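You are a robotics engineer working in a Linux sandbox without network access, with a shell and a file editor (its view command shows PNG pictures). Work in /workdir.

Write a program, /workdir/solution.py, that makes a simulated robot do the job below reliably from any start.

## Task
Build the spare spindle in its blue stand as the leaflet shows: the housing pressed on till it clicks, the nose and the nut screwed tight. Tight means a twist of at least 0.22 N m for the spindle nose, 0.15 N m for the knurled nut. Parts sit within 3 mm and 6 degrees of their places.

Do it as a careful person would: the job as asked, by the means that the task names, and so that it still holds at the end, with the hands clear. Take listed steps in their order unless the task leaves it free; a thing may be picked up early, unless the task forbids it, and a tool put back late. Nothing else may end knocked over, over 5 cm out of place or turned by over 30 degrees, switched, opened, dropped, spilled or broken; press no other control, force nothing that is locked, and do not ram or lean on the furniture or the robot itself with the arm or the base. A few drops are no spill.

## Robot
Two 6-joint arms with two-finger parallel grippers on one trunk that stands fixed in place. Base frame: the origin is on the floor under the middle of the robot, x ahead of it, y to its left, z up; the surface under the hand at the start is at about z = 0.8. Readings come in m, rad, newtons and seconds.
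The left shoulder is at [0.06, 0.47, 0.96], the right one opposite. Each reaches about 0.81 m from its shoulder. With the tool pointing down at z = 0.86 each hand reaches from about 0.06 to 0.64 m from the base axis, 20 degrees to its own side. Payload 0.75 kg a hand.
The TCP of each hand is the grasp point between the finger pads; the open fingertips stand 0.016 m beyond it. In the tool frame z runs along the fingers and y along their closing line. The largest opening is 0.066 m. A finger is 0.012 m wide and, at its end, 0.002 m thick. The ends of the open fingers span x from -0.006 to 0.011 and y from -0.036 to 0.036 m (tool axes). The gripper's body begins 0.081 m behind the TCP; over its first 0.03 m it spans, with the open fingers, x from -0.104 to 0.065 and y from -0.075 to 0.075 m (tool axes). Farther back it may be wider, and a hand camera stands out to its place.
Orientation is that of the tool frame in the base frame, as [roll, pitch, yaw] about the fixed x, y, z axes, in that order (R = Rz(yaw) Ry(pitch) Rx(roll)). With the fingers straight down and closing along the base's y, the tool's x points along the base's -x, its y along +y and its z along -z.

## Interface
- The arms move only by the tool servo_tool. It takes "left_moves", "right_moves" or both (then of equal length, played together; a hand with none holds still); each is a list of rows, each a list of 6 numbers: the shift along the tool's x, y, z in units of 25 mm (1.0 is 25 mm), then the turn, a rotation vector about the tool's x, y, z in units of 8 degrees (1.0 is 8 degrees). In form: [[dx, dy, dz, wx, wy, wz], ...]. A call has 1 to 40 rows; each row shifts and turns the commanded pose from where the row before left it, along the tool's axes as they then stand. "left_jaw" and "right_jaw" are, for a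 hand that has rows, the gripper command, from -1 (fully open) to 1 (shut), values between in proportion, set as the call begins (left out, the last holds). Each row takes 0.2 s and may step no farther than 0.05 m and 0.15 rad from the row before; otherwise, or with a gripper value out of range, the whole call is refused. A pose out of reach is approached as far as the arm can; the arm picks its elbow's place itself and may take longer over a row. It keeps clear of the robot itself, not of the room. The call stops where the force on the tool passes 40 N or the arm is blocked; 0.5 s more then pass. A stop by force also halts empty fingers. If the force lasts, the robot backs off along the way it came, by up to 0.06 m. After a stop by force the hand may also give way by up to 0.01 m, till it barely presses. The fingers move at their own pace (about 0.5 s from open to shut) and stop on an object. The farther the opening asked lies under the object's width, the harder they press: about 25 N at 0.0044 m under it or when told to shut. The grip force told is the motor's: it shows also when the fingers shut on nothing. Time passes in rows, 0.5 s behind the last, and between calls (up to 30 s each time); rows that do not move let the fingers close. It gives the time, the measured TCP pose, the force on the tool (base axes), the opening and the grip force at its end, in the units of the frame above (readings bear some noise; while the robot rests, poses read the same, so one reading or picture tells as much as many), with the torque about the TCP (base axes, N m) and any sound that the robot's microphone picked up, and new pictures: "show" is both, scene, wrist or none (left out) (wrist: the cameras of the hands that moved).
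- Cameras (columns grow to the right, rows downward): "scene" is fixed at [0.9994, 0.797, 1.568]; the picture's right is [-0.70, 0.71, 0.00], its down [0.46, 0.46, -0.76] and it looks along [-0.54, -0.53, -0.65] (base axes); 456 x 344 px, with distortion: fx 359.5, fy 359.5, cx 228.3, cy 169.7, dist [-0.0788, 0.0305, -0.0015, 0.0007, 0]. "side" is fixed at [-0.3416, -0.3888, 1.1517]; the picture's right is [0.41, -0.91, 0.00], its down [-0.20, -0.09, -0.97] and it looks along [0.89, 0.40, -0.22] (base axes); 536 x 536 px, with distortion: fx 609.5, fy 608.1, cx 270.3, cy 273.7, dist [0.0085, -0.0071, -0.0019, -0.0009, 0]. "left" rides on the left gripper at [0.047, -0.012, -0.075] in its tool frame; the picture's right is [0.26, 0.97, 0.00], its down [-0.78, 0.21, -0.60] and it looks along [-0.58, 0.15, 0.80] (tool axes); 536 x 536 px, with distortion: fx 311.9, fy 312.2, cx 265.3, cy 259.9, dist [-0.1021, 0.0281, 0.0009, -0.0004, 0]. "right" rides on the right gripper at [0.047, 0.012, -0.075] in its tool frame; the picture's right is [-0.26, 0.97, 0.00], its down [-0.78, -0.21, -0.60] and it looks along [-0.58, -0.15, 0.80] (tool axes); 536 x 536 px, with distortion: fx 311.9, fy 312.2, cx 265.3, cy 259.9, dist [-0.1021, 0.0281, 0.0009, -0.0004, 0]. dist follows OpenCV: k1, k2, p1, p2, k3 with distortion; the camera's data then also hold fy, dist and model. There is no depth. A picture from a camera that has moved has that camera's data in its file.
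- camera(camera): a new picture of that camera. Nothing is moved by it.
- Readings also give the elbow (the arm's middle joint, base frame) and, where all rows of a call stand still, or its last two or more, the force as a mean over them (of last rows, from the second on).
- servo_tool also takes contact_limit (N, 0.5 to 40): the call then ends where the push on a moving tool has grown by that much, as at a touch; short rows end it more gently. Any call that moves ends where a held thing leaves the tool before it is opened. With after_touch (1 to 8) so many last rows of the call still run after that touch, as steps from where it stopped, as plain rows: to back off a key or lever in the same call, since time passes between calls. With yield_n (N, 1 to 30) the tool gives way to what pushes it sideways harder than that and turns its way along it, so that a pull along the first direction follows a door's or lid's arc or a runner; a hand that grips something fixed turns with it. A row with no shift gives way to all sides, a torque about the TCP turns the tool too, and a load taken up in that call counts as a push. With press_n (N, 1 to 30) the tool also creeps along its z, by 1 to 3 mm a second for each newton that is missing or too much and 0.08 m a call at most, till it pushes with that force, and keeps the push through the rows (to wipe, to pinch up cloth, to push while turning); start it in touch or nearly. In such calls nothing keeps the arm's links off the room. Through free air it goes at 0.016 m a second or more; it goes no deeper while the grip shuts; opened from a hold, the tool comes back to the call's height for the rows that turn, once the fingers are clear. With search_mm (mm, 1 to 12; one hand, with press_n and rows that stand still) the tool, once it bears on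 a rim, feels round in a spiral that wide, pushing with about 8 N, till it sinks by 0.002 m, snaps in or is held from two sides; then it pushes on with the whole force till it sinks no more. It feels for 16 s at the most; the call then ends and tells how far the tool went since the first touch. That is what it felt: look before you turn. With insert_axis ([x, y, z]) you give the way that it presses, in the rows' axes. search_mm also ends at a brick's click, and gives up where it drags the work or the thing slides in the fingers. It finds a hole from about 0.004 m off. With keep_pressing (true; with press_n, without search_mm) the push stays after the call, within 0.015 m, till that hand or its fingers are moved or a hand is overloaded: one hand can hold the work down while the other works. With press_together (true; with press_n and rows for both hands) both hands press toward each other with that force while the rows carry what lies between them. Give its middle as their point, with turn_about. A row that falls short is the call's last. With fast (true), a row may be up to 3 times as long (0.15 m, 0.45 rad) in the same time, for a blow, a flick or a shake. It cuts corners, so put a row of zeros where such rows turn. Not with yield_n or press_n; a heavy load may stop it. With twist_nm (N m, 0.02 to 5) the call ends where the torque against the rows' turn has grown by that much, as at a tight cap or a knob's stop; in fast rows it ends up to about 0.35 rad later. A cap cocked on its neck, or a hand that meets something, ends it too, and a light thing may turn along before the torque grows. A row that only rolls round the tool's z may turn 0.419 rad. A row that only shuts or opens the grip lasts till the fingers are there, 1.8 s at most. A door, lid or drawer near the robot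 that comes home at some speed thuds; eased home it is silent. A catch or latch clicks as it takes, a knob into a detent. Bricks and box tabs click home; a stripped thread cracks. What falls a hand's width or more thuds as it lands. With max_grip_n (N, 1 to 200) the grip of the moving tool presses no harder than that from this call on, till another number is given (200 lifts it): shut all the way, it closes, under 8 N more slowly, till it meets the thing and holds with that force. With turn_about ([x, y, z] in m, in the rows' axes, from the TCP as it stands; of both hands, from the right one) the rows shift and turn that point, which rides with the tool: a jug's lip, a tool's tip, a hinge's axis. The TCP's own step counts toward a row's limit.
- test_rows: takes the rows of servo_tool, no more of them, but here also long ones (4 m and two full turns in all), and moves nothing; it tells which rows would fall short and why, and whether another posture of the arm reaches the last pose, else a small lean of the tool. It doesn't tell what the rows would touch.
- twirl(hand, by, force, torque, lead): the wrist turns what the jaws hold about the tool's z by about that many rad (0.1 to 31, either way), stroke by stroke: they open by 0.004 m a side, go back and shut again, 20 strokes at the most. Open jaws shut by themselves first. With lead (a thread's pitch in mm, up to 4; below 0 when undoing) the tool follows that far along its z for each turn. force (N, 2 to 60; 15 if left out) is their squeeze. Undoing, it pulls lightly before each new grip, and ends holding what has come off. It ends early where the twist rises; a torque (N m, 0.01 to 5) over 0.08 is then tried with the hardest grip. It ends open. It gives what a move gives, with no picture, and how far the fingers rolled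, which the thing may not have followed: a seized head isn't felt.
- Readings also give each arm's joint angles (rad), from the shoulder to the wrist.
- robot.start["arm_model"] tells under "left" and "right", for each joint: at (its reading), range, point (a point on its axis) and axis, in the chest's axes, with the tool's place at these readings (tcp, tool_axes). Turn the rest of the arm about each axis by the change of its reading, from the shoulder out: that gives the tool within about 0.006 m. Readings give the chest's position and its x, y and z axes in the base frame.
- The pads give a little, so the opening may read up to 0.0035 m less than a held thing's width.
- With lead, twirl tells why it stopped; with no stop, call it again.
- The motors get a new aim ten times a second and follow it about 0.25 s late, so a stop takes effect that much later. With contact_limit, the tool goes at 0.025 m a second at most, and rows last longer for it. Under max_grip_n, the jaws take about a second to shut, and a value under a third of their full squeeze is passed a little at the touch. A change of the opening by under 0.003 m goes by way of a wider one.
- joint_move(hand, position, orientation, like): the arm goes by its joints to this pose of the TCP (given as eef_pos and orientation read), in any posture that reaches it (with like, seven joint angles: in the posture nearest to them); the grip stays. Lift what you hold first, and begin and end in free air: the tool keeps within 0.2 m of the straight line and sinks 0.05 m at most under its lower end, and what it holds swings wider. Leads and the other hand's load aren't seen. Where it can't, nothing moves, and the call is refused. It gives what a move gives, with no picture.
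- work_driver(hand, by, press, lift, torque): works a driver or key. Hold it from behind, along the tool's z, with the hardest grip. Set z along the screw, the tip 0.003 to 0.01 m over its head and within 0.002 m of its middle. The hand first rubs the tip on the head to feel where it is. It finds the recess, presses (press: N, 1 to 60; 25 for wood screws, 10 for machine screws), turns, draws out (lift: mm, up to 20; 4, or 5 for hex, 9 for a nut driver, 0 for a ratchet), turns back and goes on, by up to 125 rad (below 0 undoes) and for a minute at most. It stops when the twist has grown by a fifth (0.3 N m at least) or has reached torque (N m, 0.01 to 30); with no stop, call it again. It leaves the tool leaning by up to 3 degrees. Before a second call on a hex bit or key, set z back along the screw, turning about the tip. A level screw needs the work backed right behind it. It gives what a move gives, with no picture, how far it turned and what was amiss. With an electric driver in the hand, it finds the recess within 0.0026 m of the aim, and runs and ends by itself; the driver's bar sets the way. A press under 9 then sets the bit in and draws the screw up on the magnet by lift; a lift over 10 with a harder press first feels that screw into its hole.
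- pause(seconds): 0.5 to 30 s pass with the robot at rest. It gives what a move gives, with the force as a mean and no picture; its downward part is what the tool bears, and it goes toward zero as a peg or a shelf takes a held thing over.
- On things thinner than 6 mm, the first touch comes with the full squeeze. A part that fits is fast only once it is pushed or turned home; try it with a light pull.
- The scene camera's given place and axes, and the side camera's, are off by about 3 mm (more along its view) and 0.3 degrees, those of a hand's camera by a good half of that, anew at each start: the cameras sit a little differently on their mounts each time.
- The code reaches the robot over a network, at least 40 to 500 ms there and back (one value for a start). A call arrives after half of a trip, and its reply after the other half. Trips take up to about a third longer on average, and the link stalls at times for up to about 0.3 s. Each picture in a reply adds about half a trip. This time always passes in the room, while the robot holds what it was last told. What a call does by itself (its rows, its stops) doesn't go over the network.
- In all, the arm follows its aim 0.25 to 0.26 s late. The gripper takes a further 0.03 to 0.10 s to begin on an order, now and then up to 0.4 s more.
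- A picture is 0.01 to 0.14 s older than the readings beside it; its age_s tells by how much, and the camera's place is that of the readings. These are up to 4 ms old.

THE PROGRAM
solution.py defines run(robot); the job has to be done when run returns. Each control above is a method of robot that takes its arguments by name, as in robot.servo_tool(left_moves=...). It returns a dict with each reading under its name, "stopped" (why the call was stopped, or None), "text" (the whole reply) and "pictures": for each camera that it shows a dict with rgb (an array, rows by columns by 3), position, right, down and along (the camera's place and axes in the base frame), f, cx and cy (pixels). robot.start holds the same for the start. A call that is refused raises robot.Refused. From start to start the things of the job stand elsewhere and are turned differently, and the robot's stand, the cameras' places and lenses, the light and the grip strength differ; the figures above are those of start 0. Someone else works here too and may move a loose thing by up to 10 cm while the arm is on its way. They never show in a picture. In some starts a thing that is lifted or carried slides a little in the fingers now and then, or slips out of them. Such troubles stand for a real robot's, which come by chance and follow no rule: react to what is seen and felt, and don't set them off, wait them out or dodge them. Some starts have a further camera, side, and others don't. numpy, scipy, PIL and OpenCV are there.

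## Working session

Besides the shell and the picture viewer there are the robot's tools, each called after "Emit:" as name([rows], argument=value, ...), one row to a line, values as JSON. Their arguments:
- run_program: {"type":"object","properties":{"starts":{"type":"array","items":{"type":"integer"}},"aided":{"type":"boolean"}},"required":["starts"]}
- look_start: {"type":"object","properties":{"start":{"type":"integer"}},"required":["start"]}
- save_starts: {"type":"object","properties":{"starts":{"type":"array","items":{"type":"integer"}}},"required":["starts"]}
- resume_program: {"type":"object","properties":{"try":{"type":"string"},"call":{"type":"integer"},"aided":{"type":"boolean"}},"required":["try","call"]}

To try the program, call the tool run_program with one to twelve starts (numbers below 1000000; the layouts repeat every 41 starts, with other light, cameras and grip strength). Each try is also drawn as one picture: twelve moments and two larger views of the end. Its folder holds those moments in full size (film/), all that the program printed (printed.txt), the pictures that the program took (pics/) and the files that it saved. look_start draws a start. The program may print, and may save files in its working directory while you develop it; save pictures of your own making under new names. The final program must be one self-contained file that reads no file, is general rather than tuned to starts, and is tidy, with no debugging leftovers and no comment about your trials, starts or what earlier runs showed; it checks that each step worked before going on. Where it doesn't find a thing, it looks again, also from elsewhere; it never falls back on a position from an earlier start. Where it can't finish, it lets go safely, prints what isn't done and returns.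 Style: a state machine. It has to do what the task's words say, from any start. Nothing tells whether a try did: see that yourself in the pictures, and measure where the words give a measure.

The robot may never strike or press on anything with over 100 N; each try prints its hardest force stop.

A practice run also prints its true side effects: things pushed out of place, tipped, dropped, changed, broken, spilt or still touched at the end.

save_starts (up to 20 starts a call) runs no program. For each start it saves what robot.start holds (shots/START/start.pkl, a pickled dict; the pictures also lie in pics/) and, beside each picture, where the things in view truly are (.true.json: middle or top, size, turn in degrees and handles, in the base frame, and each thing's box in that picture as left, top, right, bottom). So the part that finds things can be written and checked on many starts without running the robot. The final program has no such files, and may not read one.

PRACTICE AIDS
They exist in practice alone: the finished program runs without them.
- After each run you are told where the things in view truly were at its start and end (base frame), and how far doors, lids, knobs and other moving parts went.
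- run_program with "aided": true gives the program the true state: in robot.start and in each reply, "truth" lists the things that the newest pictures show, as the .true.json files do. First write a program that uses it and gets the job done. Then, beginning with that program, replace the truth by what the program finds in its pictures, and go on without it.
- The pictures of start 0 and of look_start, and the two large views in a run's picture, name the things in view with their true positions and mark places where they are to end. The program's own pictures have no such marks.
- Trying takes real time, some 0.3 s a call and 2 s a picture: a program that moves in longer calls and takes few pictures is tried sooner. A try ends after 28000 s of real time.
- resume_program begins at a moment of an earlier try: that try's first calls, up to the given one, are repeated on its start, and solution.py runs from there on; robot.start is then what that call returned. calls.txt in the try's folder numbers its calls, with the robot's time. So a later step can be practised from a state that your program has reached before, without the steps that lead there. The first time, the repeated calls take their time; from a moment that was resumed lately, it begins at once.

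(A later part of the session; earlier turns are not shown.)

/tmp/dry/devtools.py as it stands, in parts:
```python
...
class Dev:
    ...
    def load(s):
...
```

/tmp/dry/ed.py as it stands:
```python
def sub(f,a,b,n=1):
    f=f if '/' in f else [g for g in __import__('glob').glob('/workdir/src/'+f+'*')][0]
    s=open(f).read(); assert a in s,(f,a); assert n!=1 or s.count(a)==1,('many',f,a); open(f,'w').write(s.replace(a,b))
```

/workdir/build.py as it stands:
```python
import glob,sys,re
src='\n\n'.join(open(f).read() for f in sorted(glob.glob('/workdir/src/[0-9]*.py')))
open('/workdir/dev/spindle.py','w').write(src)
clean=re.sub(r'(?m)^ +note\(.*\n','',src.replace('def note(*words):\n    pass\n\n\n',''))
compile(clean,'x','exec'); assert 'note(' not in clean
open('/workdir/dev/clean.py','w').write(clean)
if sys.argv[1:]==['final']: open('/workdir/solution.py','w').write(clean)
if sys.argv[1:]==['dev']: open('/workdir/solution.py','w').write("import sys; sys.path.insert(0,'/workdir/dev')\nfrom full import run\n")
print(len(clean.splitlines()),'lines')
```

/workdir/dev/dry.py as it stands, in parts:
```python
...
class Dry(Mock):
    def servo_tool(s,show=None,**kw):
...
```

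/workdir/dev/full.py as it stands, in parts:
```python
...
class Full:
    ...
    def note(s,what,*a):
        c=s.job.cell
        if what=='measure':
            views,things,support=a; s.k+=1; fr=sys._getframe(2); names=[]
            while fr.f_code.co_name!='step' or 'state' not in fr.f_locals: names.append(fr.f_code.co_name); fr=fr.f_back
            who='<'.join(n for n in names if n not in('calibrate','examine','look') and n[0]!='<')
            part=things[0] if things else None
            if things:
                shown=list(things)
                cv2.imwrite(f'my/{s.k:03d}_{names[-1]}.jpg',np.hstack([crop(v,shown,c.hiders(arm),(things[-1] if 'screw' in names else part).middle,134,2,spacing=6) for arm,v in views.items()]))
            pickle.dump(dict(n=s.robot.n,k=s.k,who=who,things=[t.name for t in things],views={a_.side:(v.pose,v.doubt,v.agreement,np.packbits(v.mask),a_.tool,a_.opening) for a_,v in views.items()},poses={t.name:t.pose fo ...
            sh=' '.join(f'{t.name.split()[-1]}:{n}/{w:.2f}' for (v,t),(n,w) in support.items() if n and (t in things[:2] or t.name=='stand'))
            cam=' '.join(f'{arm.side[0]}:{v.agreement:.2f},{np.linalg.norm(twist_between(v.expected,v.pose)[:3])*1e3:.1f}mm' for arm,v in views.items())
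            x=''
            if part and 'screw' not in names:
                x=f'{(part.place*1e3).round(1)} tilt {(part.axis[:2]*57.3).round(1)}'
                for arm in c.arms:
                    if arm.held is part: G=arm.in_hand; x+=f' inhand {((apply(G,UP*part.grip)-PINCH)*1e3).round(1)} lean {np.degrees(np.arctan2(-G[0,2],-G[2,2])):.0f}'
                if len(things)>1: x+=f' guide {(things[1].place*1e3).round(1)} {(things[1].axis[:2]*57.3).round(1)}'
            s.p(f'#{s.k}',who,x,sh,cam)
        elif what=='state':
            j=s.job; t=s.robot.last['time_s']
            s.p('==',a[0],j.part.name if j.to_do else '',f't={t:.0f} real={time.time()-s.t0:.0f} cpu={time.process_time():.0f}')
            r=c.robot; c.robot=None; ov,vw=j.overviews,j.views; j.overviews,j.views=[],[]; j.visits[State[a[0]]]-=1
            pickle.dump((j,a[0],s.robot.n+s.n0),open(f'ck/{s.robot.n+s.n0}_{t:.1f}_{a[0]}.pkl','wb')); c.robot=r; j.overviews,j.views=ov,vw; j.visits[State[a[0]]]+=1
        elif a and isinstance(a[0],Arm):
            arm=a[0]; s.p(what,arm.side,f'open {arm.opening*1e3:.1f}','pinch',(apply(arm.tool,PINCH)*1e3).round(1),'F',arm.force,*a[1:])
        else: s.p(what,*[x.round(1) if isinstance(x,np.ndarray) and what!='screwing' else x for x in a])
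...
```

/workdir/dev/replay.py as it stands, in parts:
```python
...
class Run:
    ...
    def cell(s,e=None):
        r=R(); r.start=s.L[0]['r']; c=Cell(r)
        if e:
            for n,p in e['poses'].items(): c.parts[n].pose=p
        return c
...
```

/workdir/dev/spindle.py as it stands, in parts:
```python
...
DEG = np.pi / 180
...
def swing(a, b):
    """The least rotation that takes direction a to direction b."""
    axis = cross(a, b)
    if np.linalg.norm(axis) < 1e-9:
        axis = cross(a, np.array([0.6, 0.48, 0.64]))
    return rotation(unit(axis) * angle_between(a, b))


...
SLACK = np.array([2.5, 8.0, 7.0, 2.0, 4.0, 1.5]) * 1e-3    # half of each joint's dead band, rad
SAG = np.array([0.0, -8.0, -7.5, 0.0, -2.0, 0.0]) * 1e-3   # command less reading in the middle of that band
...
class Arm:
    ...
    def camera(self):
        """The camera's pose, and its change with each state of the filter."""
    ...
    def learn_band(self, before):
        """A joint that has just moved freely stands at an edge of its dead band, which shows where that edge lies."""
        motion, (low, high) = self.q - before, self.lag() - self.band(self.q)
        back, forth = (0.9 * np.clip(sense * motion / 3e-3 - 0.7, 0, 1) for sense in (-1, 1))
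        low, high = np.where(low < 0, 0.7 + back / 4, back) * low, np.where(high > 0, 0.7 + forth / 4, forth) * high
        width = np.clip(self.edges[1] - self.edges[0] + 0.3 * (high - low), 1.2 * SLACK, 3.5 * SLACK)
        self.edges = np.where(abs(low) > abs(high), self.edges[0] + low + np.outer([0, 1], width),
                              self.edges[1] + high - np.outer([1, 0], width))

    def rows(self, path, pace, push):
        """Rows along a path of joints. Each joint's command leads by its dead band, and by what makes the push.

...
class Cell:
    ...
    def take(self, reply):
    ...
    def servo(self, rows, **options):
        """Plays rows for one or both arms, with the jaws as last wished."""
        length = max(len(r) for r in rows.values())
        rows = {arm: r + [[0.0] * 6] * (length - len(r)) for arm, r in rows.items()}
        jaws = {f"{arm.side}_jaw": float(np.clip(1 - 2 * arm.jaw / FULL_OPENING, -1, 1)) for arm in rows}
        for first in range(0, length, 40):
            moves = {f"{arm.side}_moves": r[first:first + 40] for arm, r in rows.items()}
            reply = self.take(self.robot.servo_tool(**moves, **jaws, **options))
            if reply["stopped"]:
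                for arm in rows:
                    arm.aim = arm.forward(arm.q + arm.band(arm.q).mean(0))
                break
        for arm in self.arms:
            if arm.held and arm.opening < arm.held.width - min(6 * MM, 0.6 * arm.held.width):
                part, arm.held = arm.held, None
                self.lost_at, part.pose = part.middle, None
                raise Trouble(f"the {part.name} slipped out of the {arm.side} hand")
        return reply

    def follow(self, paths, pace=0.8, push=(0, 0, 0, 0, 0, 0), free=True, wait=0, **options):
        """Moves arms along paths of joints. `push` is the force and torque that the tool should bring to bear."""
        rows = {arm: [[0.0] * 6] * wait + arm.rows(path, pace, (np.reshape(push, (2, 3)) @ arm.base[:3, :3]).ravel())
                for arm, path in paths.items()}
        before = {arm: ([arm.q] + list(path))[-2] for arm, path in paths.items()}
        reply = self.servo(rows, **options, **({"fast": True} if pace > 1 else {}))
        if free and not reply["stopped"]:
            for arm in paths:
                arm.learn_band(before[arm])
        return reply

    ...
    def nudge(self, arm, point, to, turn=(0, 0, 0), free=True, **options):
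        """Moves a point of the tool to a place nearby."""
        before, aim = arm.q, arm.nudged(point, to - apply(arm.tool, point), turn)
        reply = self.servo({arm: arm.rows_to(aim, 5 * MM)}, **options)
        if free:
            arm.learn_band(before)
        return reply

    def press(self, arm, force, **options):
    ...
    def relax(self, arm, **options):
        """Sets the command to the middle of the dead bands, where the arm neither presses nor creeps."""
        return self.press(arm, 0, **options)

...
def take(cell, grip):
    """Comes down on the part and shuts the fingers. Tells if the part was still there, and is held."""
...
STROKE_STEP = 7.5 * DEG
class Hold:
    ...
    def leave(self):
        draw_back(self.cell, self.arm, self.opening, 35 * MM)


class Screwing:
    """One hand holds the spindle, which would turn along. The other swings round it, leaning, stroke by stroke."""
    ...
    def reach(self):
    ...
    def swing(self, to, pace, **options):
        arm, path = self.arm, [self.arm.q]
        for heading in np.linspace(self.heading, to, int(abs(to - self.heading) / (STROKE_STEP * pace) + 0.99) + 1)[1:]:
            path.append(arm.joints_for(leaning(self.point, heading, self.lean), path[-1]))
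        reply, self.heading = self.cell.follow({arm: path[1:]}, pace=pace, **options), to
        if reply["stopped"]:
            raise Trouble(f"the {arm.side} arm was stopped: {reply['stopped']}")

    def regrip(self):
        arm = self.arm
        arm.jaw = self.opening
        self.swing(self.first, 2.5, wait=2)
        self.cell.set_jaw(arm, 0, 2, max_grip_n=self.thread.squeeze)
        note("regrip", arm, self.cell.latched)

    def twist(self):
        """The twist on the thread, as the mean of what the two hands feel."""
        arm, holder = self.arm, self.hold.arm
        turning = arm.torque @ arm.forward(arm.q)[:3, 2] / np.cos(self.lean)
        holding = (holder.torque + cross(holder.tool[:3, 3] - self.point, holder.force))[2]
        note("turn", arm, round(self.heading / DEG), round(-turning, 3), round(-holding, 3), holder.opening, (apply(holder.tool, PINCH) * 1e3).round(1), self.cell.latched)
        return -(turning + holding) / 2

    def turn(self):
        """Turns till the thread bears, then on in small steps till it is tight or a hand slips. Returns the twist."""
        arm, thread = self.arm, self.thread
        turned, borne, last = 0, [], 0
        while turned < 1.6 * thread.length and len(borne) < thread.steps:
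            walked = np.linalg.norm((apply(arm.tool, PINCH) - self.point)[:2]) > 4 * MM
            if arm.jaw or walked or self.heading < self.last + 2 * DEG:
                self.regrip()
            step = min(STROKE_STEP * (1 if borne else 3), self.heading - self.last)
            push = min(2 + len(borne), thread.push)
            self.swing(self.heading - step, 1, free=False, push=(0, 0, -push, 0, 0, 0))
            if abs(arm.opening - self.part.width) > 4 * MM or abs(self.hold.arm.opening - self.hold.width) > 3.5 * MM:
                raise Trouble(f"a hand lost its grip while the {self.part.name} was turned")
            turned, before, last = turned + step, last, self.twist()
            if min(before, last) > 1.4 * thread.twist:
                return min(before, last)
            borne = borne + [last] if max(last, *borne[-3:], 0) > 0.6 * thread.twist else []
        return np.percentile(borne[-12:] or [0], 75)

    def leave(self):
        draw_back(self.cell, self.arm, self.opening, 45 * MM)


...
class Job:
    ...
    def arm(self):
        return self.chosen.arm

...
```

```bash
cd /workdir/dev; python - <<'E'
from ed import sub
sub('60','''            reply = self.take(self.robot.servo_tool(**moves, **jaws, **options))
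            if reply["stopped"]:
''','''            reply = self.take(self.robot.servo_tool(**moves, **jaws, **options))
            if "out of reach" in reply["text"]:
                reply = {**reply, "stopped": "a pose was out of reach"}
            if reply["stopped"]:
''')
sub('60','''        if free:
            arm.learn_band(before)
        return reply
''','''        if free and not reply["stopped"]:
            arm.learn_band(before)
        return reply
''')
sub('50','''        width = np.clip(self.edges[1] - self.edges[0] + 0.3 * (high - low), 1.2 * SLACK, 3.5 * SLACK)
        self.edges = np.where(abs(low) > abs(high), self.edges[0] + low + np.outer([0, 1], width),
                              self.edges[1] + high - np.outer([1, 0], width))
''','''        width = np.clip(self.edges[1] - self.edges[0] + 0.3 * (high - low), 1.2 * SLACK, 3.5 * SLACK)
        edges = np.where(abs(low) > abs(high), self.edges[0] + low + np.outer([0, 1], width),
                         self.edges[1] + high - np.outer([1, 0], width))
        if np.abs(edges.mean(0) - SAG).max() < 0.05:
            self.edges = edges
''')
sub('80','''        arm = self.arm
        arm.jaw = self.opening
        self.swing(self.first, 2.5, wait=2)
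''','''        arm = self.arm
        arm.jaw = self.opening
        self.cell.relax(arm)
        self.swing(self.first, 2.5)
''')
sub('80','''            push = min(2 + len(borne), thread.push)
            self.swing(self.heading - step, 1, free=False, push=(0, 0, -push, 0, 0, 0))
''','''            self.swing(self.heading - step, 1, free=False, push=(0, 0, -2, 0, 0, 0))
''')
sub('/workdir/dev/full.py',"""'F',arm.force,*a[1:])""","""'F',arm.force,*a[1:],*[f"{x['name'][-5:]} y{x['yaw']:.0f} z{x['foot_top_z'][0]*1e3-810:.0f}" for x in s.robot.last.get('truth') or [] if what=='turn' and x['name'] in('rotor','knurled nut','dust ring')])""")
import pickle,glob,numpy as np,sys
from devtools import *
for f in sorted(glob.glob('/workdir/runs/040*/ck/*_CHECK.pkl'))[::3]:
    j=pickle.load(open(f,'rb'))[0]; print(f.split('/')[3],[np.round((a.edges.mean(0)-SAG)*1e3).astype(int).tolist() for a in j.cell.arms])
E
cat > e2.py <<'E'
S=Screwing(cell,job.part); S.hold.take(); S.reach(); cell.robot.camera(camera='scene')
turned=0
while turned<2300*DEG:
    if S.arm.jaw or S.heading<S.last+2*DEG: S.regrip()
    step=min(STROKE_STEP*(3 if turned<1300*DEG else 2),S.heading-S.last); S.swing(S.heading-step,1,free=False,push=(0,0,-2,0,0,0)); turned+=step; S.twist()
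S.leave(); S.hold.leave()
E
echo "{'resume':'$(ls /workdir/runs/042_start85/ck/586*SCREW.pkl)','exp':'/workdir/dev/e2.py'}" > cfg.txt; cat cfg.txt; cd ..; python build.py dev; sed -n 586,587p runs/042_start85/calls.txt
```

```text
040_start82 [[1, -5, -8, 0, 0, 0], [1, 1, -4, -1, -3, 3]]
040_start82 [[3, -9, 5, -3, -10, 5], [-2, 1, -17, -5, 3, 0]]
040_start82 [[3, -4, -4, -6, 0, 7], [0, 1, -12, -11, 3, 10]]
040_start85 [[-2, -2, -4, 3, -4, -9], [1, 6, -3, -16, 2, 3]]
040_start85 [[1, -5, -8, -3, 1, 3], [-3, 4, 0, -4, -4, -6]]
040_start92 [[1, -4, -7, -9, -1, 7], [-1, -10, 1, 0, 2, 2]]
040_start92 [[1, -12, 4, -5, -9, 5], [-7, -8, 2, 6, -4, -12]]
040_start92 [[1, -5, 4, -11, -11, 11], [0, -7, -5, -2, 1, 4]]
{'resume':'/workdir/runs/042_start85/ck/586_1262.9_SCREW.pkl','exp':'/workdir/dev/e2.py'}
2170 lines
586 1262.9 s servo_tool
587 1272.1 s servo_tool
```

Emit:
resume_program(try="042_start85", call=586, aided=true)

```text
start 85: the program ran to its end; ended at 1287 s after 4 calls; force stops 0; side effects: none; picture: runs/043_start85/film.png
truly, at the start (base frame, m): rear cover middle [0.431, 0.057, 0.823], turned 17.0 degrees; small bearing middle [0.396, -0.098, 0.806], turned -24.0 degrees; rotor middle [0.625, 0.265, 0.89], turned -90.0 degrees; cooling fan middle [0.463, 0.189, 0.815], turned -93.0 degrees; large bearing middle [0.398, 0.127, 0.806], turned 169.0 degrees; dust ring middle [0.476, -0.187, 0.814], turned 135.0 degrees; brass collet middle [0.45, -0.084, 0.819], turned -160.0 degrees; long trimming burr middle [0.635, -0.18, 0.835], turned -90.0 degrees; motor housing middle [0.43, 0.296, 0.847], turned -85.0 degrees; spindle nose middle [0.564, -0.085, 0.828], turned -70.0 degrees; knurled nut middle [0.524, -0.267, 0.811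], turned 142.0 degrees; spindle build stand middle [0.545, 0.04, 0.826], turned -90.0 degrees; spindle kit board middle [0.55, 0.04, 0.82], turned -90.0 degrees
truly, at the end (base frame, m): rear cover middle [0.546, 0.041, 0.848], turned 24.0 degrees; rotor middle [0.546, 0.041, 0.917], turned -153.0 degrees; dust ring middle [0.546, 0.041, 0.96], turned 46.0 degrees; brass collet middle [0.546, 0.04, 0.994], turned -152.0 degrees; long trimming burr middle [0.546, 0.04, 1.01], turned -12.0 degrees; motor housing middle [0.546, 0.041, 0.892], turned 132.0 degrees; spindle nose middle [0.546, 0.041, 0.937], turned -122.0 degrees; knurled nut middle [0.546, 0.041, 0.999], turned -180.0 degrees; spindle build stand middle [0.545, 0.04, 0.826], turned -90.0 degrees; spindle kit board middle [0.55, 0.04, 0.82], turned -90.0 degrees; toggle clamp lever middle [0.779, -0.047, 0.917], turned to -0.0 degrees (shut 0.0, open 62.0); toggle clamp arm middle [0.918, -0.047, 0.916], turned to 0.0 degrees (shut -1.0, open 100.0); black router burr middle [0.84, 0.231, 0.85], turned 0.0 degrees; collet nut middle [0.84, 0.258, 0.85], turned 0.0 degrees; carbon offcut middle [0.865, -0.229, 0.911], turned -90.0 degrees; carbon helmet shell middle [0.977, -0.039, 0.981], turned -90.0 degrees
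truly, parts that move: toggle clamp lever turns from 0 (shut) to 62 (open) degrees: -0 at the start, -0 to -0 on the way, -0 at the end; toggle clamp arm turns from -1 (shut) to 100 (open) degrees: 0 at the start, 0 to 0 on the way, 0 at the end
resumed SCREW [np.float64(0.0089), np.float64(0.0077)]
Traceback (most recent call last):
  File "/workdir/dev/spindle.py", line 1476, in look_at_spindle
    cell.calibrate(cell.views(arm), cell.spindle()[3:])
    ~~~~~~~~~~~~~~^^^^^^^^^^^^^^^^^^^^^^^^^^^^^^^^^^^^^
  File "/workdir/dev/spindle.py", line 1031, in calibrate
    return self.measure(views, things, (7, 5, 4, 3, 2, 1.3, 0.9, 0.7))
           ~~~~~~~~~~~~^^^^^^^^^^^^^^^^^^^^^^^^^^^^^^^^^^^^^^^^^^^^^^^
  File "/workdir/dev/spindle.py", line 1022, in measure
    note("measure", views, things, support)
    ~~~~^^^^^^^^^^^^^^^^^^^^^^^^^^^^^^^^^^^
  File "/workdir/dev/full.py", line 14, in note
    while fr.f_code.co_name!='step' or 'state' not in fr.f_locals: names.append(fr.f_code.co_name); fr=fr.f_back
          ^^^^^^^^^
AttributeError: 'NoneType' object has no attribute 'f_code'
left: 1 sim 1287 real 18 calls 4
```

```bash
cd /workdir; ls; ls src dev; wc -l src/*; cat dev/full.py; cat dev/cfg.txt; cat dev/e2.py
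```

```text
build.py
ckpt
dev
pics
runs
shots
solution.py
src
start0
v
dev:
__pycache__
ba.py
ba2.py
calls.py
cfg.txt
clean.py
devtools.py
dry.py
e1.py
e2.py
ed.py
exp_all.py
exp_cover.py
exp_screw.py
exp_survey.py
finger.pkl
finger.py
full.py
kin.py
logw.py
mask_left.npy
mask_right.npy
mock.py
mont.py
plot.py
poses007.pkl
poses007b.pkl
rect.py
replay.py
show.py
spindle.py
stops.py
t1.py
t10.py
t11.py
t12.py
t13.py
t14.py
t15.py
t16.py
t17.py
t18.py
t19.py
t2.py
t20.py
t21.py
t22.py
t23.py
t24.py
t25.py
t26.py
t27.py
t28.py
t29.py
t3.py
t30.py
t31.py
t32.py
t33.py
t34.py
t35.py
t36.py
t37.py
t37b.py
t38.py
t39.py
t4.py
t40.py
t41.py
t42.py
t43.py
t44.py
t45.py
t46.py
t47.py
t48.py
t49.py
t5.py
t50.py
t51.py
t52.py
t53.py
t6.py
t7.py
t8.py
t9.py
vis.py
zoom.py

src:
10_geometry.py
20_shapes.py
30_kit.py
40_vision.py
50_arm.py
60_cell.py
65_finding.py
66_spotting.py
68_looking.py
70_skills.py
80_threads.py
90_job.py
   113 src/10_geometry.py
   195 src/20_shapes.py
   106 src/30_kit.py
   169 src/40_vision.py
   293 src/50_arm.py
   258 src/60_cell.py
    56 src/65_finding.py
   188 src/66_spotting.py
   113 src/68_looking.py
   273 src/70_skills.py
   154 src/80_threads.py
   252 src/90_job.py
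  2170 total
"""runs the job with notes, pictures and checkpoints"""
import sys; sys.path.insert(0,'/workdir/dev')
from devtools import *
import glob, traceback
class Full:
    def __init__(s,robot):
        s.robot=Log(robot); s.robot.last=robot.start; s.f=open('notes.txt','w'); s.k=0; s.name=os.path.basename(os.getcwd()); s.start=int(s.name.split('start')[1].split('_')[0]); s.n0=0
        spindle.note=s.note; os.makedirs('my',exist_ok=True); os.makedirs('ck',exist_ok=True); s.t0=time.time(); s.fits=open('fits.pkl','wb'); s.job=None
    def p(s,*a): print(f'[{s.robot.n+s.n0}]',*a,file=s.f,flush=True)
    def note(s,what,*a):
        c=s.job.cell
        if what=='measure':
            views,things,support=a; s.k+=1; fr=sys._getframe(2); names=[]
            while fr.f_code.co_name!='step' or 'state' not in fr.f_locals: names.append(fr.f_code.co_name); fr=fr.f_back
            who='<'.join(n for n in names if n not in('calibrate','examine','look') and n[0]!='<')
            part=things[0] if things else None
            if things:
                shown=list(things)
                cv2.imwrite(f'my/{s.k:03d}_{names[-1]}.jpg',np.hstack([crop(v,shown,c.hiders(arm),(things[-1] if 'screw' in names else part).middle,134,2,spacing=6) for arm,v in views.items()]))
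            pickle.dump(dict(n=s.robot.n,k=s.k,who=who,things=[t.name for t in things],views={a_.side:(v.pose,v.doubt,v.agreement,np.packbits(v.mask),a_.tool,a_.opening) for a_,v in views.items()},poses={t.name:t.pose for t in c.known_parts()}),s.fits); s.fits.flush()
            sh=' '.join(f'{t.name.split()[-1]}:{n}/{w:.2f}' for (v,t),(n,w) in support.items() if n and (t in things[:2] or t.name=='stand'))
            cam=' '.join(f'{arm.side[0]}:{v.agreement:.2f},{np.linalg.norm(twist_between(v.expected,v.pose)[:3])*1e3:.1f}mm' for arm,v in views.items())
            x=''
            if part and 'screw' not in names:
                x=f'{(part.place*1e3).round(1)} tilt {(part.axis[:2]*57.3).round(1)}'
                for arm in c.arms:
                    if arm.held is part: G=arm.in_hand; x+=f' inhand {((apply(G,UP*part.grip)-PINCH)*1e3).round(1)} lean {np.degrees(np.arctan2(-G[0,2],-G[2,2])):.0f}'
                if len(things)>1: x+=f' guide {(things[1].place*1e3).round(1)} {(things[1].axis[:2]*57.3).round(1)}'
            s.p(f'#{s.k}',who,x,sh,cam)
        elif what=='state':
            j=s.job; t=s.robot.last['time_s']
            s.p('==',a[0],j.part.name if j.to_do else '',f't={t:.0f} real={time.time()-s.t0:.0f} cpu={time.process_time():.0f}')
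            r=c.robot; c.robot=None; ov,vw=j.overviews,j.views; j.overviews,j.views=[],[]; j.visits[State[a[0]]]-=1
            pickle.dump((j,a[0],s.robot.n+s.n0),open(f'ck/{s.robot.n+s.n0}_{t:.1f}_{a[0]}.pkl','wb')); c.robot=r; j.overviews,j.views=ov,vw; j.visits[State[a[0]]]+=1
        elif a and isinstance(a[0],Arm):
            arm=a[0]; s.p(what,arm.side,f'open {arm.opening*1e3:.1f}','pinch',(apply(arm.tool,PINCH)*1e3).round(1),'F',arm.force,*a[1:],*[f"{x['name'][-5:]} y{x['yaw']:.0f} z{x['foot_top_z'][0]*1e3-810:.0f}" for x in s.robot.last.get('truth') or [] if what=='turn' and x['name'] in('rotor','knurled nut','dust ring')])
        else: s.p(what,*[x.round(1) if isinstance(x,np.ndarray) and what!='screwing' else x for x in a])
def run(robot):
    d=Full(robot)
    cfg=eval(open('/workdir/dev/cfg.txt').read()) if os.path.exists('/workdir/dev/cfg.txt') else {}
    if robot.start['time_s']>0.5:
        job,name,d.n0=pickle.load(open(cfg['resume'],'rb')); job.cell.robot=d.robot; state=State[name]; job.cell.furniture=furniture(); job.cell.__dict__.setdefault('latched',False)
        print('resumed',name,[np.abs(Arm(a.side,robot.start).q-a.q).max().round(4) for a in job.cell.arms]); job.cell.take(robot.start)
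        for n,p in job.cell.parts.items(): p.__dict__.update({k:v for k,v in Part(n).__dict__.items() if k not in('pose','doubt','sure','seated')})
    else: job,state=Job(d.robot),State.WAKE
    d.job=job; spindle.print=lambda *a:(d.p('PRINT',*a),print(*a) if 'in place' not in a[0] else 0)
    try:
        if 'exp' in cfg: exec(open(cfg['exp']).read(),{**vars(spindle),'job':job,'cell':job.cell,'d':d}); state=State[cfg.get('then','DONE')]
        while state is not State.DONE:
            state=job.step(state)
            if job.to_do and (job.part.name==cfg.get('stop') or time.time()-d.t0>cfg.get('limit',6000)): break
    except Exception: traceback.print_exc(limit=-4,file=sys.stdout); d.p(traceback.format_exc())
    print('left:',len(job.to_do),'sim',round(d.robot.last['time_s']),'real',round(time.time()-d.t0),'calls',d.robot.n)
{'resume':'/workdir/runs/042_start85/ck/586_1262.9_SCREW.pkl','exp':'/workdir/dev/e2.py'}
S=Screwing(cell,job.part); S.hold.take(); S.reach(); cell.robot.camera(camera='scene')
turned=0
while turned<2300*DEG:
    if S.arm.jaw or S.heading<S.last+2*DEG: S.regrip()
    step=min(STROKE_STEP*(3 if turned<1300*DEG else 2),S.heading-S.last); S.swing(S.heading-step,1,free=False,push=(0,0,-2,0,0,0)); turned+=step; S.twist()
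S.leave(); S.hold.leave()
```

```bash
cd /workdir; cat src/90_job.py src/80_threads.py
```

```text
# ---------------------------------------------------------------- the job

State = enum.Enum("State", "WAKE LOCATE SURVEY SEARCH INSPECT PLAN GRIP LIFT ALIGN INSERT RELEASE CHECK SCREW CLICK "
                           "SET_DOWN RECOVER FINISH GIVE_UP DONE")
# How often a state may be entered for one part.
VISITS = collections.defaultdict(lambda: 12, {State.LOCATE: 3, State.SURVEY: 6, State.SCREW: 4, State.CLICK: 4,
                                            State.SET_DOWN: 4})


class Job:
    """The state machine. Each state has a method of its name, which does the step, checks it and names the next state."""

    def __init__(self, robot):
        self.cell = Cell(robot)
        self.to_do = list(self.cell.parts.values())
        self.visits = collections.Counter()
        self.overviews, self.views, self.eyes = [], [], []
        self.chosen = self.last_seen = None
        self.tight = False

    @property
    def part(self):
        return self.to_do[0]

    @property
    def arm(self):
        return self.chosen.arm

    @property
    def detour(self):
        """The cost of setting the part down to take it anew."""
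        return 4 + 6 * self.visits[State.SET_DOWN]

    def step(self, state):
        self.visits[state] += 1
        note("state", state.name)
        if self.visits[state] > VISITS[state]:
            return State.DONE if state is State.GIVE_UP else State.GIVE_UP
        if self.to_do and self.part.pose is not None:
            self.last_seen = self.part.middle
        try:
            return getattr(self, state.name.lower())()
        except (Trouble, self.cell.robot.Refused) as trouble:
            print(f"{state.name}: {trouble}")
            return state if state is State.GIVE_UP else State.RECOVER

    def wake(self):
        start = self.cell.robot.start
        pictures = start["pictures"]
        self.overviews = [View(pictures["scene"], camera_pose(pictures["scene"]))]
        for arm in self.cell.arms:
            arm.find_mount(pictures[arm.side], start)
            self.overviews.append(arm.view(pictures[arm.side]))
        self.cell.fold()
        return State.LOCATE

    def locate(self):
        """Finds the board roughly: with all cameras, and if that led nowhere with the fixed one or the hands' alone."""
        origin = find_board([self.overviews, self.overviews[:1], self.overviews[1:]][self.visits[State.LOCATE] - 1])
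        for arm in self.cell.arms:
            arm.base = frame(None, -origin)
            arm.forget()
        for part in self.to_do:
            part.pose = part.holders[0] if part.holders else None
        return State.SURVEY

    def survey(self):
        """Looks over the whole bench for the loose parts, and again from other places while some are missing."""
        cell, rounds = self.cell, self.visits[State.SURVEY]
        self.views += sweep(cell, stray=rounds > 1)
        if not all(arm.calibrated for arm in cell.arms):
            return State.SURVEY if self.views else State.LOCATE
        spot(cell, self.views, self.to_do)
        missing = [part for part in self.to_do if part.pose is None]
        if missing and rounds % 2:
            return State.SURVEY
        self.views, self.eyes = [], []
        return State.CHECK if self.part in missing and self.chosen else State.PLAN

    def search(self):
        """Looks for a part that is not where it was."""
        spot(self.cell, look_around(self.cell, self.last_seen * (1, 1, 0), 0.27), [self.part], 1.0)
        return State.SURVEY if self.part.pose is None else State.PLAN

    def inspect(self):
        """Takes a close look at a part whose stance is not sure."""
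        spot(self.cell, look_around(self.cell, self.part.middle, 0.19), [self.part], 1.0)
        self.part.sure = self.part.pose is not None
        return State.PLAN if self.part.sure else State.SEARCH

    def plan(self):
        part = self.part
        if part.pose is None:
            return State.SURVEY
        if not part.sure:
            return State.INSPECT
        self.chosen = plan_grip(self.cell, part, self.detour)
        if self.chosen is None:
            part.sure = False
            raise Trouble(f"there is no way to grip the {part.name}")
        return State.GRIP

    def grip(self):
        cell, part = self.cell, self.part
        cell.park(cell.other(self.arm))
        self.eyes, self.tight = [self.arm], False
        if not take(cell, self.chosen):
            part.pose = None
            raise Trouble(f"the {part.name} is not where it was")
        return State.INSERT if on_spindle(part) and self.visits[State.INSERT] < 3 else State.LIFT

    def lift(self):
        cell, part = self.cell, self.part
        if on_spindle(part):
            draw_off(cell, self.arm)
        else:
            rise(cell, self.arm, 45 * MM + 20 * MM * bool(part.holders))
        examine(cell, [self.arm], part, spread(1.5 * MM, 3 * DEG))
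        return State.ALIGN

    def align(self):
        """Brings the part over its seat, under the eye of the other hand."""
        cell, arm, part = self.cell, self.arm, self.part
        turn = onto_spindle(cell, arm, part, arm.in_hand, self.detour)[1]
        if turn is None or self.visits[State.ALIGN] % 5 == 0:
            return State.SET_DOWN
        tool = frame(about_z(turn), centre_line(cell, part, part.entry)) @ inverse(arm.in_hand)
        way = arm.slant(arm.joints_for(tool), 0.35)
        cell.park(cell.other(arm))
        cell.come_down(arm, shifted(tool, -way * 26 * MM))
        self.watch(part.entry + 5 * MM)
        if not examine(cell, self.eyes, part, spread(1.5 * MM, 2 * DEG), guide_of(cell, part)):
            return State.ALIGN
        if astray(cell, part, way, 8 * MM, 5 * DEG):
            return State.ALIGN
        return State.INSERT if glide_in(cell, arm, self.eyes, way) else State.LIFT

    def watch(self, height):
        other = self.cell.other(self.arm)
        self.eyes = [self.arm] + [other] * go_to_vantage(self.cell, other, UP * height, 25 * DEG, 0.18)

    def insert(self):
        cell, arm, part = self.cell, self.arm, self.part
        for press in (6, 10, 16, None):
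            bears = lower(cell, arm)
            seen = examine(cell, self.eyes, part, spread(1.5 * MM, 2 * DEG))
            if part.place[2] < part.landing + 3.5 * MM and (part.name != "motor housing" or press_till_click(cell, arm)):
                return State.RELEASE
            if press is None or seen and astray(cell, part, -UP, 4 * MM, 6 * DEG):
                return State.LIFT
            if bears:
                feel_in(cell, arm, press)

    def release(self):
        let_go(self.cell, self.arm, self.part.width + 16 * MM)
        return State.CHECK

    def check(self):
        """Makes sure that the part sits where it should."""
        cell, part = self.cell, self.part
        height, afresh = part.seat if self.tight else part.landing, not self.eyes
        if afresh:
            self.eyes = [arm for arm in cell.arms if go_to_vantage(cell, arm, UP * height + part.shape.middle, 30 * DEG, 0.2)]
        part.seated, part.sure = False, find_on_spindle(cell, self.eyes, part, height)
        if not part.sure:
            self.eyes = []
            return State.SEARCH if afresh else State.CHECK
        if part.place[2] > part.landing + 2.5 * MM or astray(cell, part, -UP, 3 * MM, 5 * DEG):
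            return State.PLAN
        self.tight &= part.place[2] < part.seat + 2.5 * MM
        part.pose, part.seated = frame(None, np.append(part.place[:2], height)), True
        if part.name in THREADS and not self.tight:
            return State.SCREW
        if cell.parts["motor housing"].seated and not cell.latched:
            return State.CLICK
        print(f"The {part.name} is in place.")
        self.to_do.pop(0)
        self.visits.clear()
        self.chosen, self.tight = None, False
        return State.PLAN if self.to_do else State.FINISH

    def screw(self):
        cell, screwing = self.cell, Screwing(self.cell, self.part)
        screwing.hold.take()
        screwing.reach()
        twist = screwing.turn()
        screwing.leave()
        if screwing.hold.body.name == "motor housing":
            press_till_click(cell, screwing.hold.arm)
        screwing.hold.leave()
        print(f"The {self.part.name} took a twist of {twist:.2f} N m.")
        self.tight, self.eyes = twist > screwing.thread.twist, cell.arms
        return State.CHECK

    def click(self):
        """Presses the housing home again, after its catch was heard to let go."""
        cell = self.cell
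        holds = [hold for arm in cell.arms for hold in Hold.options(cell, arm, cell.parts["motor housing"])]
        if not holds:
            raise Trouble("the hands have no room to hold the motor housing")
        hold = min(holds, key=lambda hold: hold.strain)
        hold.take()
        press_till_click(cell, hold.arm)
        hold.leave()
        self.eyes = []
        return State.CHECK

    def set_down(self):
        """Puts the part back on the bench, to take it anew."""
        self.cell.park(self.cell.other(self.arm))
        put_down(self.cell, self.arm)
        self.part.sure = False
        return State.PLAN

    def recover(self):
        """Gets the hands clear after a mishap, and goes on from what is known of the part."""
        cell, self.eyes = self.cell, []
        for arm in sorted(cell.arms, key=lambda arm: -arm.tool[2, 3]):
            if not arm.held and (arm.jaw == 0 or cell.clearance(arm, arm.q, cell.cloud(arm)) < 8 * MM):
                draw_back(cell, arm, max(arm.jaw, arm.opening + 14 * MM), 45 * MM)
        if any(arm.held for arm in cell.arms):
            return State.LIFT
        if not self.to_do:
            return State.FINISH
        if not all(arm.calibrated for arm in cell.arms):
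            return State.LOCATE
        if self.part.seated:
            return State.CHECK
        if self.part.pose is None and self.last_seen is not None:
            self.last_seen = cell.lost_at if cell.lost_at is not None else self.last_seen
            cell.lost_at = None
            return State.CHECK if np.hypot(*self.last_seen[:2]) < 40 * MM else State.SEARCH
        return State.PLAN

    def finish(self):
        for arm in self.cell.arms:
            self.cell.park(arm)
        return State.DONE

    def give_up(self):
        for arm in self.cell.arms:
            if arm.held:
                put_down(self.cell, arm)
            self.cell.park(arm)
        return State.DONE


def run(robot):
    job, state = Job(robot), State.WAKE
    while state is not State.DONE:
        state = job.step(state)
    print("Not done: " + ", ".join(part.name for part in job.to_do) + "." if job.to_do else "The spindle is built.")
# ---------------------------------------------------------------- holding and screwing

STROKE_STEP = 7.5 * DEG


class Hold:
    """A hand that comes from the side and holds a part of the spindle."""

    def __init__(self, cell, arm, body, away, lean):
        self.cell, self.arm, self.body = cell, arm, body
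        height, depth = HOLDS[body.name]
        point = np.append(body.place[:2], height)
        self.width = 2 * body.shape.radius_at(height - body.seat)
        self.opening = min(self.width + 34 * MM, FULL_OPENING)
        self.tool = backed_off(leaning(point, arm.heading(point) - arm.sign * away, lean), -depth)
        self.joints = [arm.joints_for(backed_off(self.tool, back)) for back in (0, 30 * MM)]
        self.strain = max(arm.strain(q) for q in self.joints)
        self.cost = 0.5 * self.strain - 2 * away - 6 * lean + 9 * max(lean - np.pi / 2, 0)

    @classmethod
    def options(cls, cell, arm, body):
        """The clear ways for an arm to hold the body, the best first."""
        cloud = cell.cloud(arm, [body], cell.other(arm).parked)
        holds = [cls(cell, arm, body, away * DEG, lean * DEG) for away in range(-30, 61, 15) for lean in range(70, 101, 10)]
        return sorted((hold for hold in holds if hold.strain < 6
                       and min(cell.clearance(arm, q, cloud, hold.opening) for q in hold.joints) > 2 * MM),
                      key=lambda hold: hold.cost)

    def take(self):
        """The shaft is taken with the fingers resting on the dust ring, clear of the nut."""
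        cell, arm, tips = self.cell, self.arm, apply(self.tool, PINCH)
        cell.park(cell.other(arm))
        arm.jaw = self.opening
        cell.travel(arm, self.joints[1])
        look_at_spindle(cell, arm)
        cell.slide(arm, backed_off(self.tool, 10 * MM), pace=0.4)
        look_at_spindle(cell, arm)
        for back in (4 * MM, 0):
            cell.nudge(arm, PINCH, tips - back * self.tool[:3, 2])
            note("hold", arm)
        if self.body.name == "rotor":
            cell.set_jaw(arm, self.width + 4 * MM, 2)
            for down in (3.5 * MM, 6 * MM):
                cell.nudge(arm, PINCH, tips - UP * down, free=False)
                note("hold", arm)
        arm.jaw = 0
        cell.relax(arm, max_grip_n=200)
        cell.set_jaw(arm, 0, 1)
        note("hold", arm)
        if abs(arm.opening - self.width) > 3 * MM:
            raise Trouble(f"the {arm.side} hand did not get hold of the {self.body.name}")

    def leave(self):
        draw_back(self.cell, self.arm, self.opening, 35 * MM)


class Screwing:
    """One hand holds the spindle, which would turn along. The other swings round it, leaning, stroke by stroke."""

    def __init__(self, cell, part):
        self.cell, self.part, self.thread = cell, part, THREADS[part.name]
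        self.opening = min(part.width + 16 * MM, FULL_OPENING)
        self.point = np.append(part.place[:2], part.seat + part.grip + 2 * MM)
        plans = []
        for arm in sorted(cell.arms, key=lambda arm: np.linalg.norm(apply(arm.base, arm.shoulder)[:2])):
            if not plans or max(plan[0] for plan in plans) < 50:
                plans += self.plans(arm)
        if not plans:
            raise Trouble(f"the hands have no room to turn the {part.name}")
        _, self.arm, self.hold, self.lean, self.first, self.last = max(plans, key=lambda plan: plan[0])
        self.heading = (self.first + self.last) / 2
        note("screwing", self.arm.side, self.lean / DEG, self.first / DEG, self.last / DEG, self.hold.tool[:3, 2])

    def plans(self, arm):
        """Ways to hold and to turn, each with its merit: long strokes at a small lean."""
        cell = self.cell
        for hold in Hold.options(cell, cell.other(arm), cell.parts[self.thread.body])[:4]:
            cloud = cell.cloud(arm, [self.part], hold.joints[0])
            for lean in (17, 24, 31, 38, 46):
                first, last = self.span(arm, lean * DEG, cloud)
                if first - last > 25 * DEG:
                    yield min((first - last) / DEG, 135) - 1.5 * (lean - 17), arm, hold, lean * DEG, first, last

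    def span(self, arm, lean, cloud):
        """The first and last heading of the longest stroke that the arm can make at that lean."""
        middle, ends = arm.heading(self.point), []

        def possible(heading):
            q = arm.joints_for(leaning(self.point, heading, lean))
            return arm.strain(q) < 3.5 and self.cell.clearance(arm, q, cloud, self.opening) > 4 * MM

        if not possible(middle):
            return middle, middle
        for sense in (1, -1):
            count = 0
            while count < 12 and possible(middle + sense * (count + 1) * STROKE_STEP):
                count += 1
            ends.append(middle + sense * count * STROKE_STEP)
        return ends

    def reach(self):
        cell, arm = self.cell, self.arm
        tool, arm.jaw = leaning(self.point, self.heading, self.lean), self.opening
        cell.travel(arm, arm.joints_for(backed_off(tool, 45 * MM)))
        look_at_spindle(cell, arm)
        cell.slide(arm, backed_off(tool, 12 * MM), pace=0.4)
        look_at_spindle(cell, arm)
        cell.slide(arm, tool, pace=0.3)
        note("there", arm)

    def swing(self, to, pace, **options):
        arm, path = self.arm, [self.arm.q]
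        for heading in np.linspace(self.heading, to, int(abs(to - self.heading) / (STROKE_STEP * pace) + 0.99) + 1)[1:]:
            path.append(arm.joints_for(leaning(self.point, heading, self.lean), path[-1]))
        reply, self.heading = self.cell.follow({arm: path[1:]}, pace=pace, **options), to
        if reply["stopped"]:
            raise Trouble(f"the {arm.side} arm was stopped: {reply['stopped']}")

    def regrip(self):
        arm = self.arm
        arm.jaw = self.opening
        self.cell.relax(arm)
        self.swing(self.first, 2.5)
        self.cell.set_jaw(arm, 0, 2, max_grip_n=self.thread.squeeze)
        note("regrip", arm, self.cell.latched)

    def twist(self):
        """The twist on the thread, as the mean of what the two hands feel."""
        arm, holder = self.arm, self.hold.arm
        turning = arm.torque @ arm.forward(arm.q)[:3, 2] / np.cos(self.lean)
        holding = (holder.torque + cross(holder.tool[:3, 3] - self.point, holder.force))[2]
        note("turn", arm, round(self.heading / DEG), round(-turning, 3), round(-holding, 3), holder.opening, (apply(holder.tool, PINCH) * 1e3).round(1), self.cell.latched)
        return -(turning + holding) / 2

    def turn(self):
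        """Turns till the thread bears, then on in small steps till it is tight or a hand slips. Returns the twist."""
        arm, thread = self.arm, self.thread
        turned, borne, last = 0, [], 0
        while turned < 1.6 * thread.length and len(borne) < thread.steps:
            walked = np.linalg.norm((apply(arm.tool, PINCH) - self.point)[:2]) > 4 * MM
            if arm.jaw or walked or self.heading < self.last + 2 * DEG:
                self.regrip()
            step = min(STROKE_STEP * (1 if borne else 3), self.heading - self.last)
            self.swing(self.heading - step, 1, free=False, push=(0, 0, -2, 0, 0, 0))
            if abs(arm.opening - self.part.width) > 4 * MM or abs(self.hold.arm.opening - self.hold.width) > 3.5 * MM:
                raise Trouble(f"a hand lost its grip while the {self.part.name} was turned")
            turned, before, last = turned + step, last, self.twist()
            if min(before, last) > 1.4 * thread.twist:
                return min(before, last)
            borne = borne + [last] if max(last, *borne[-3:], 0) > 0.6 * thread.twist else []
        return np.percentile(borne[-12:] or [0], 75)

    def leave(self):
        draw_back(self.cell, self.arm, self.opening, 45 * MM)
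```

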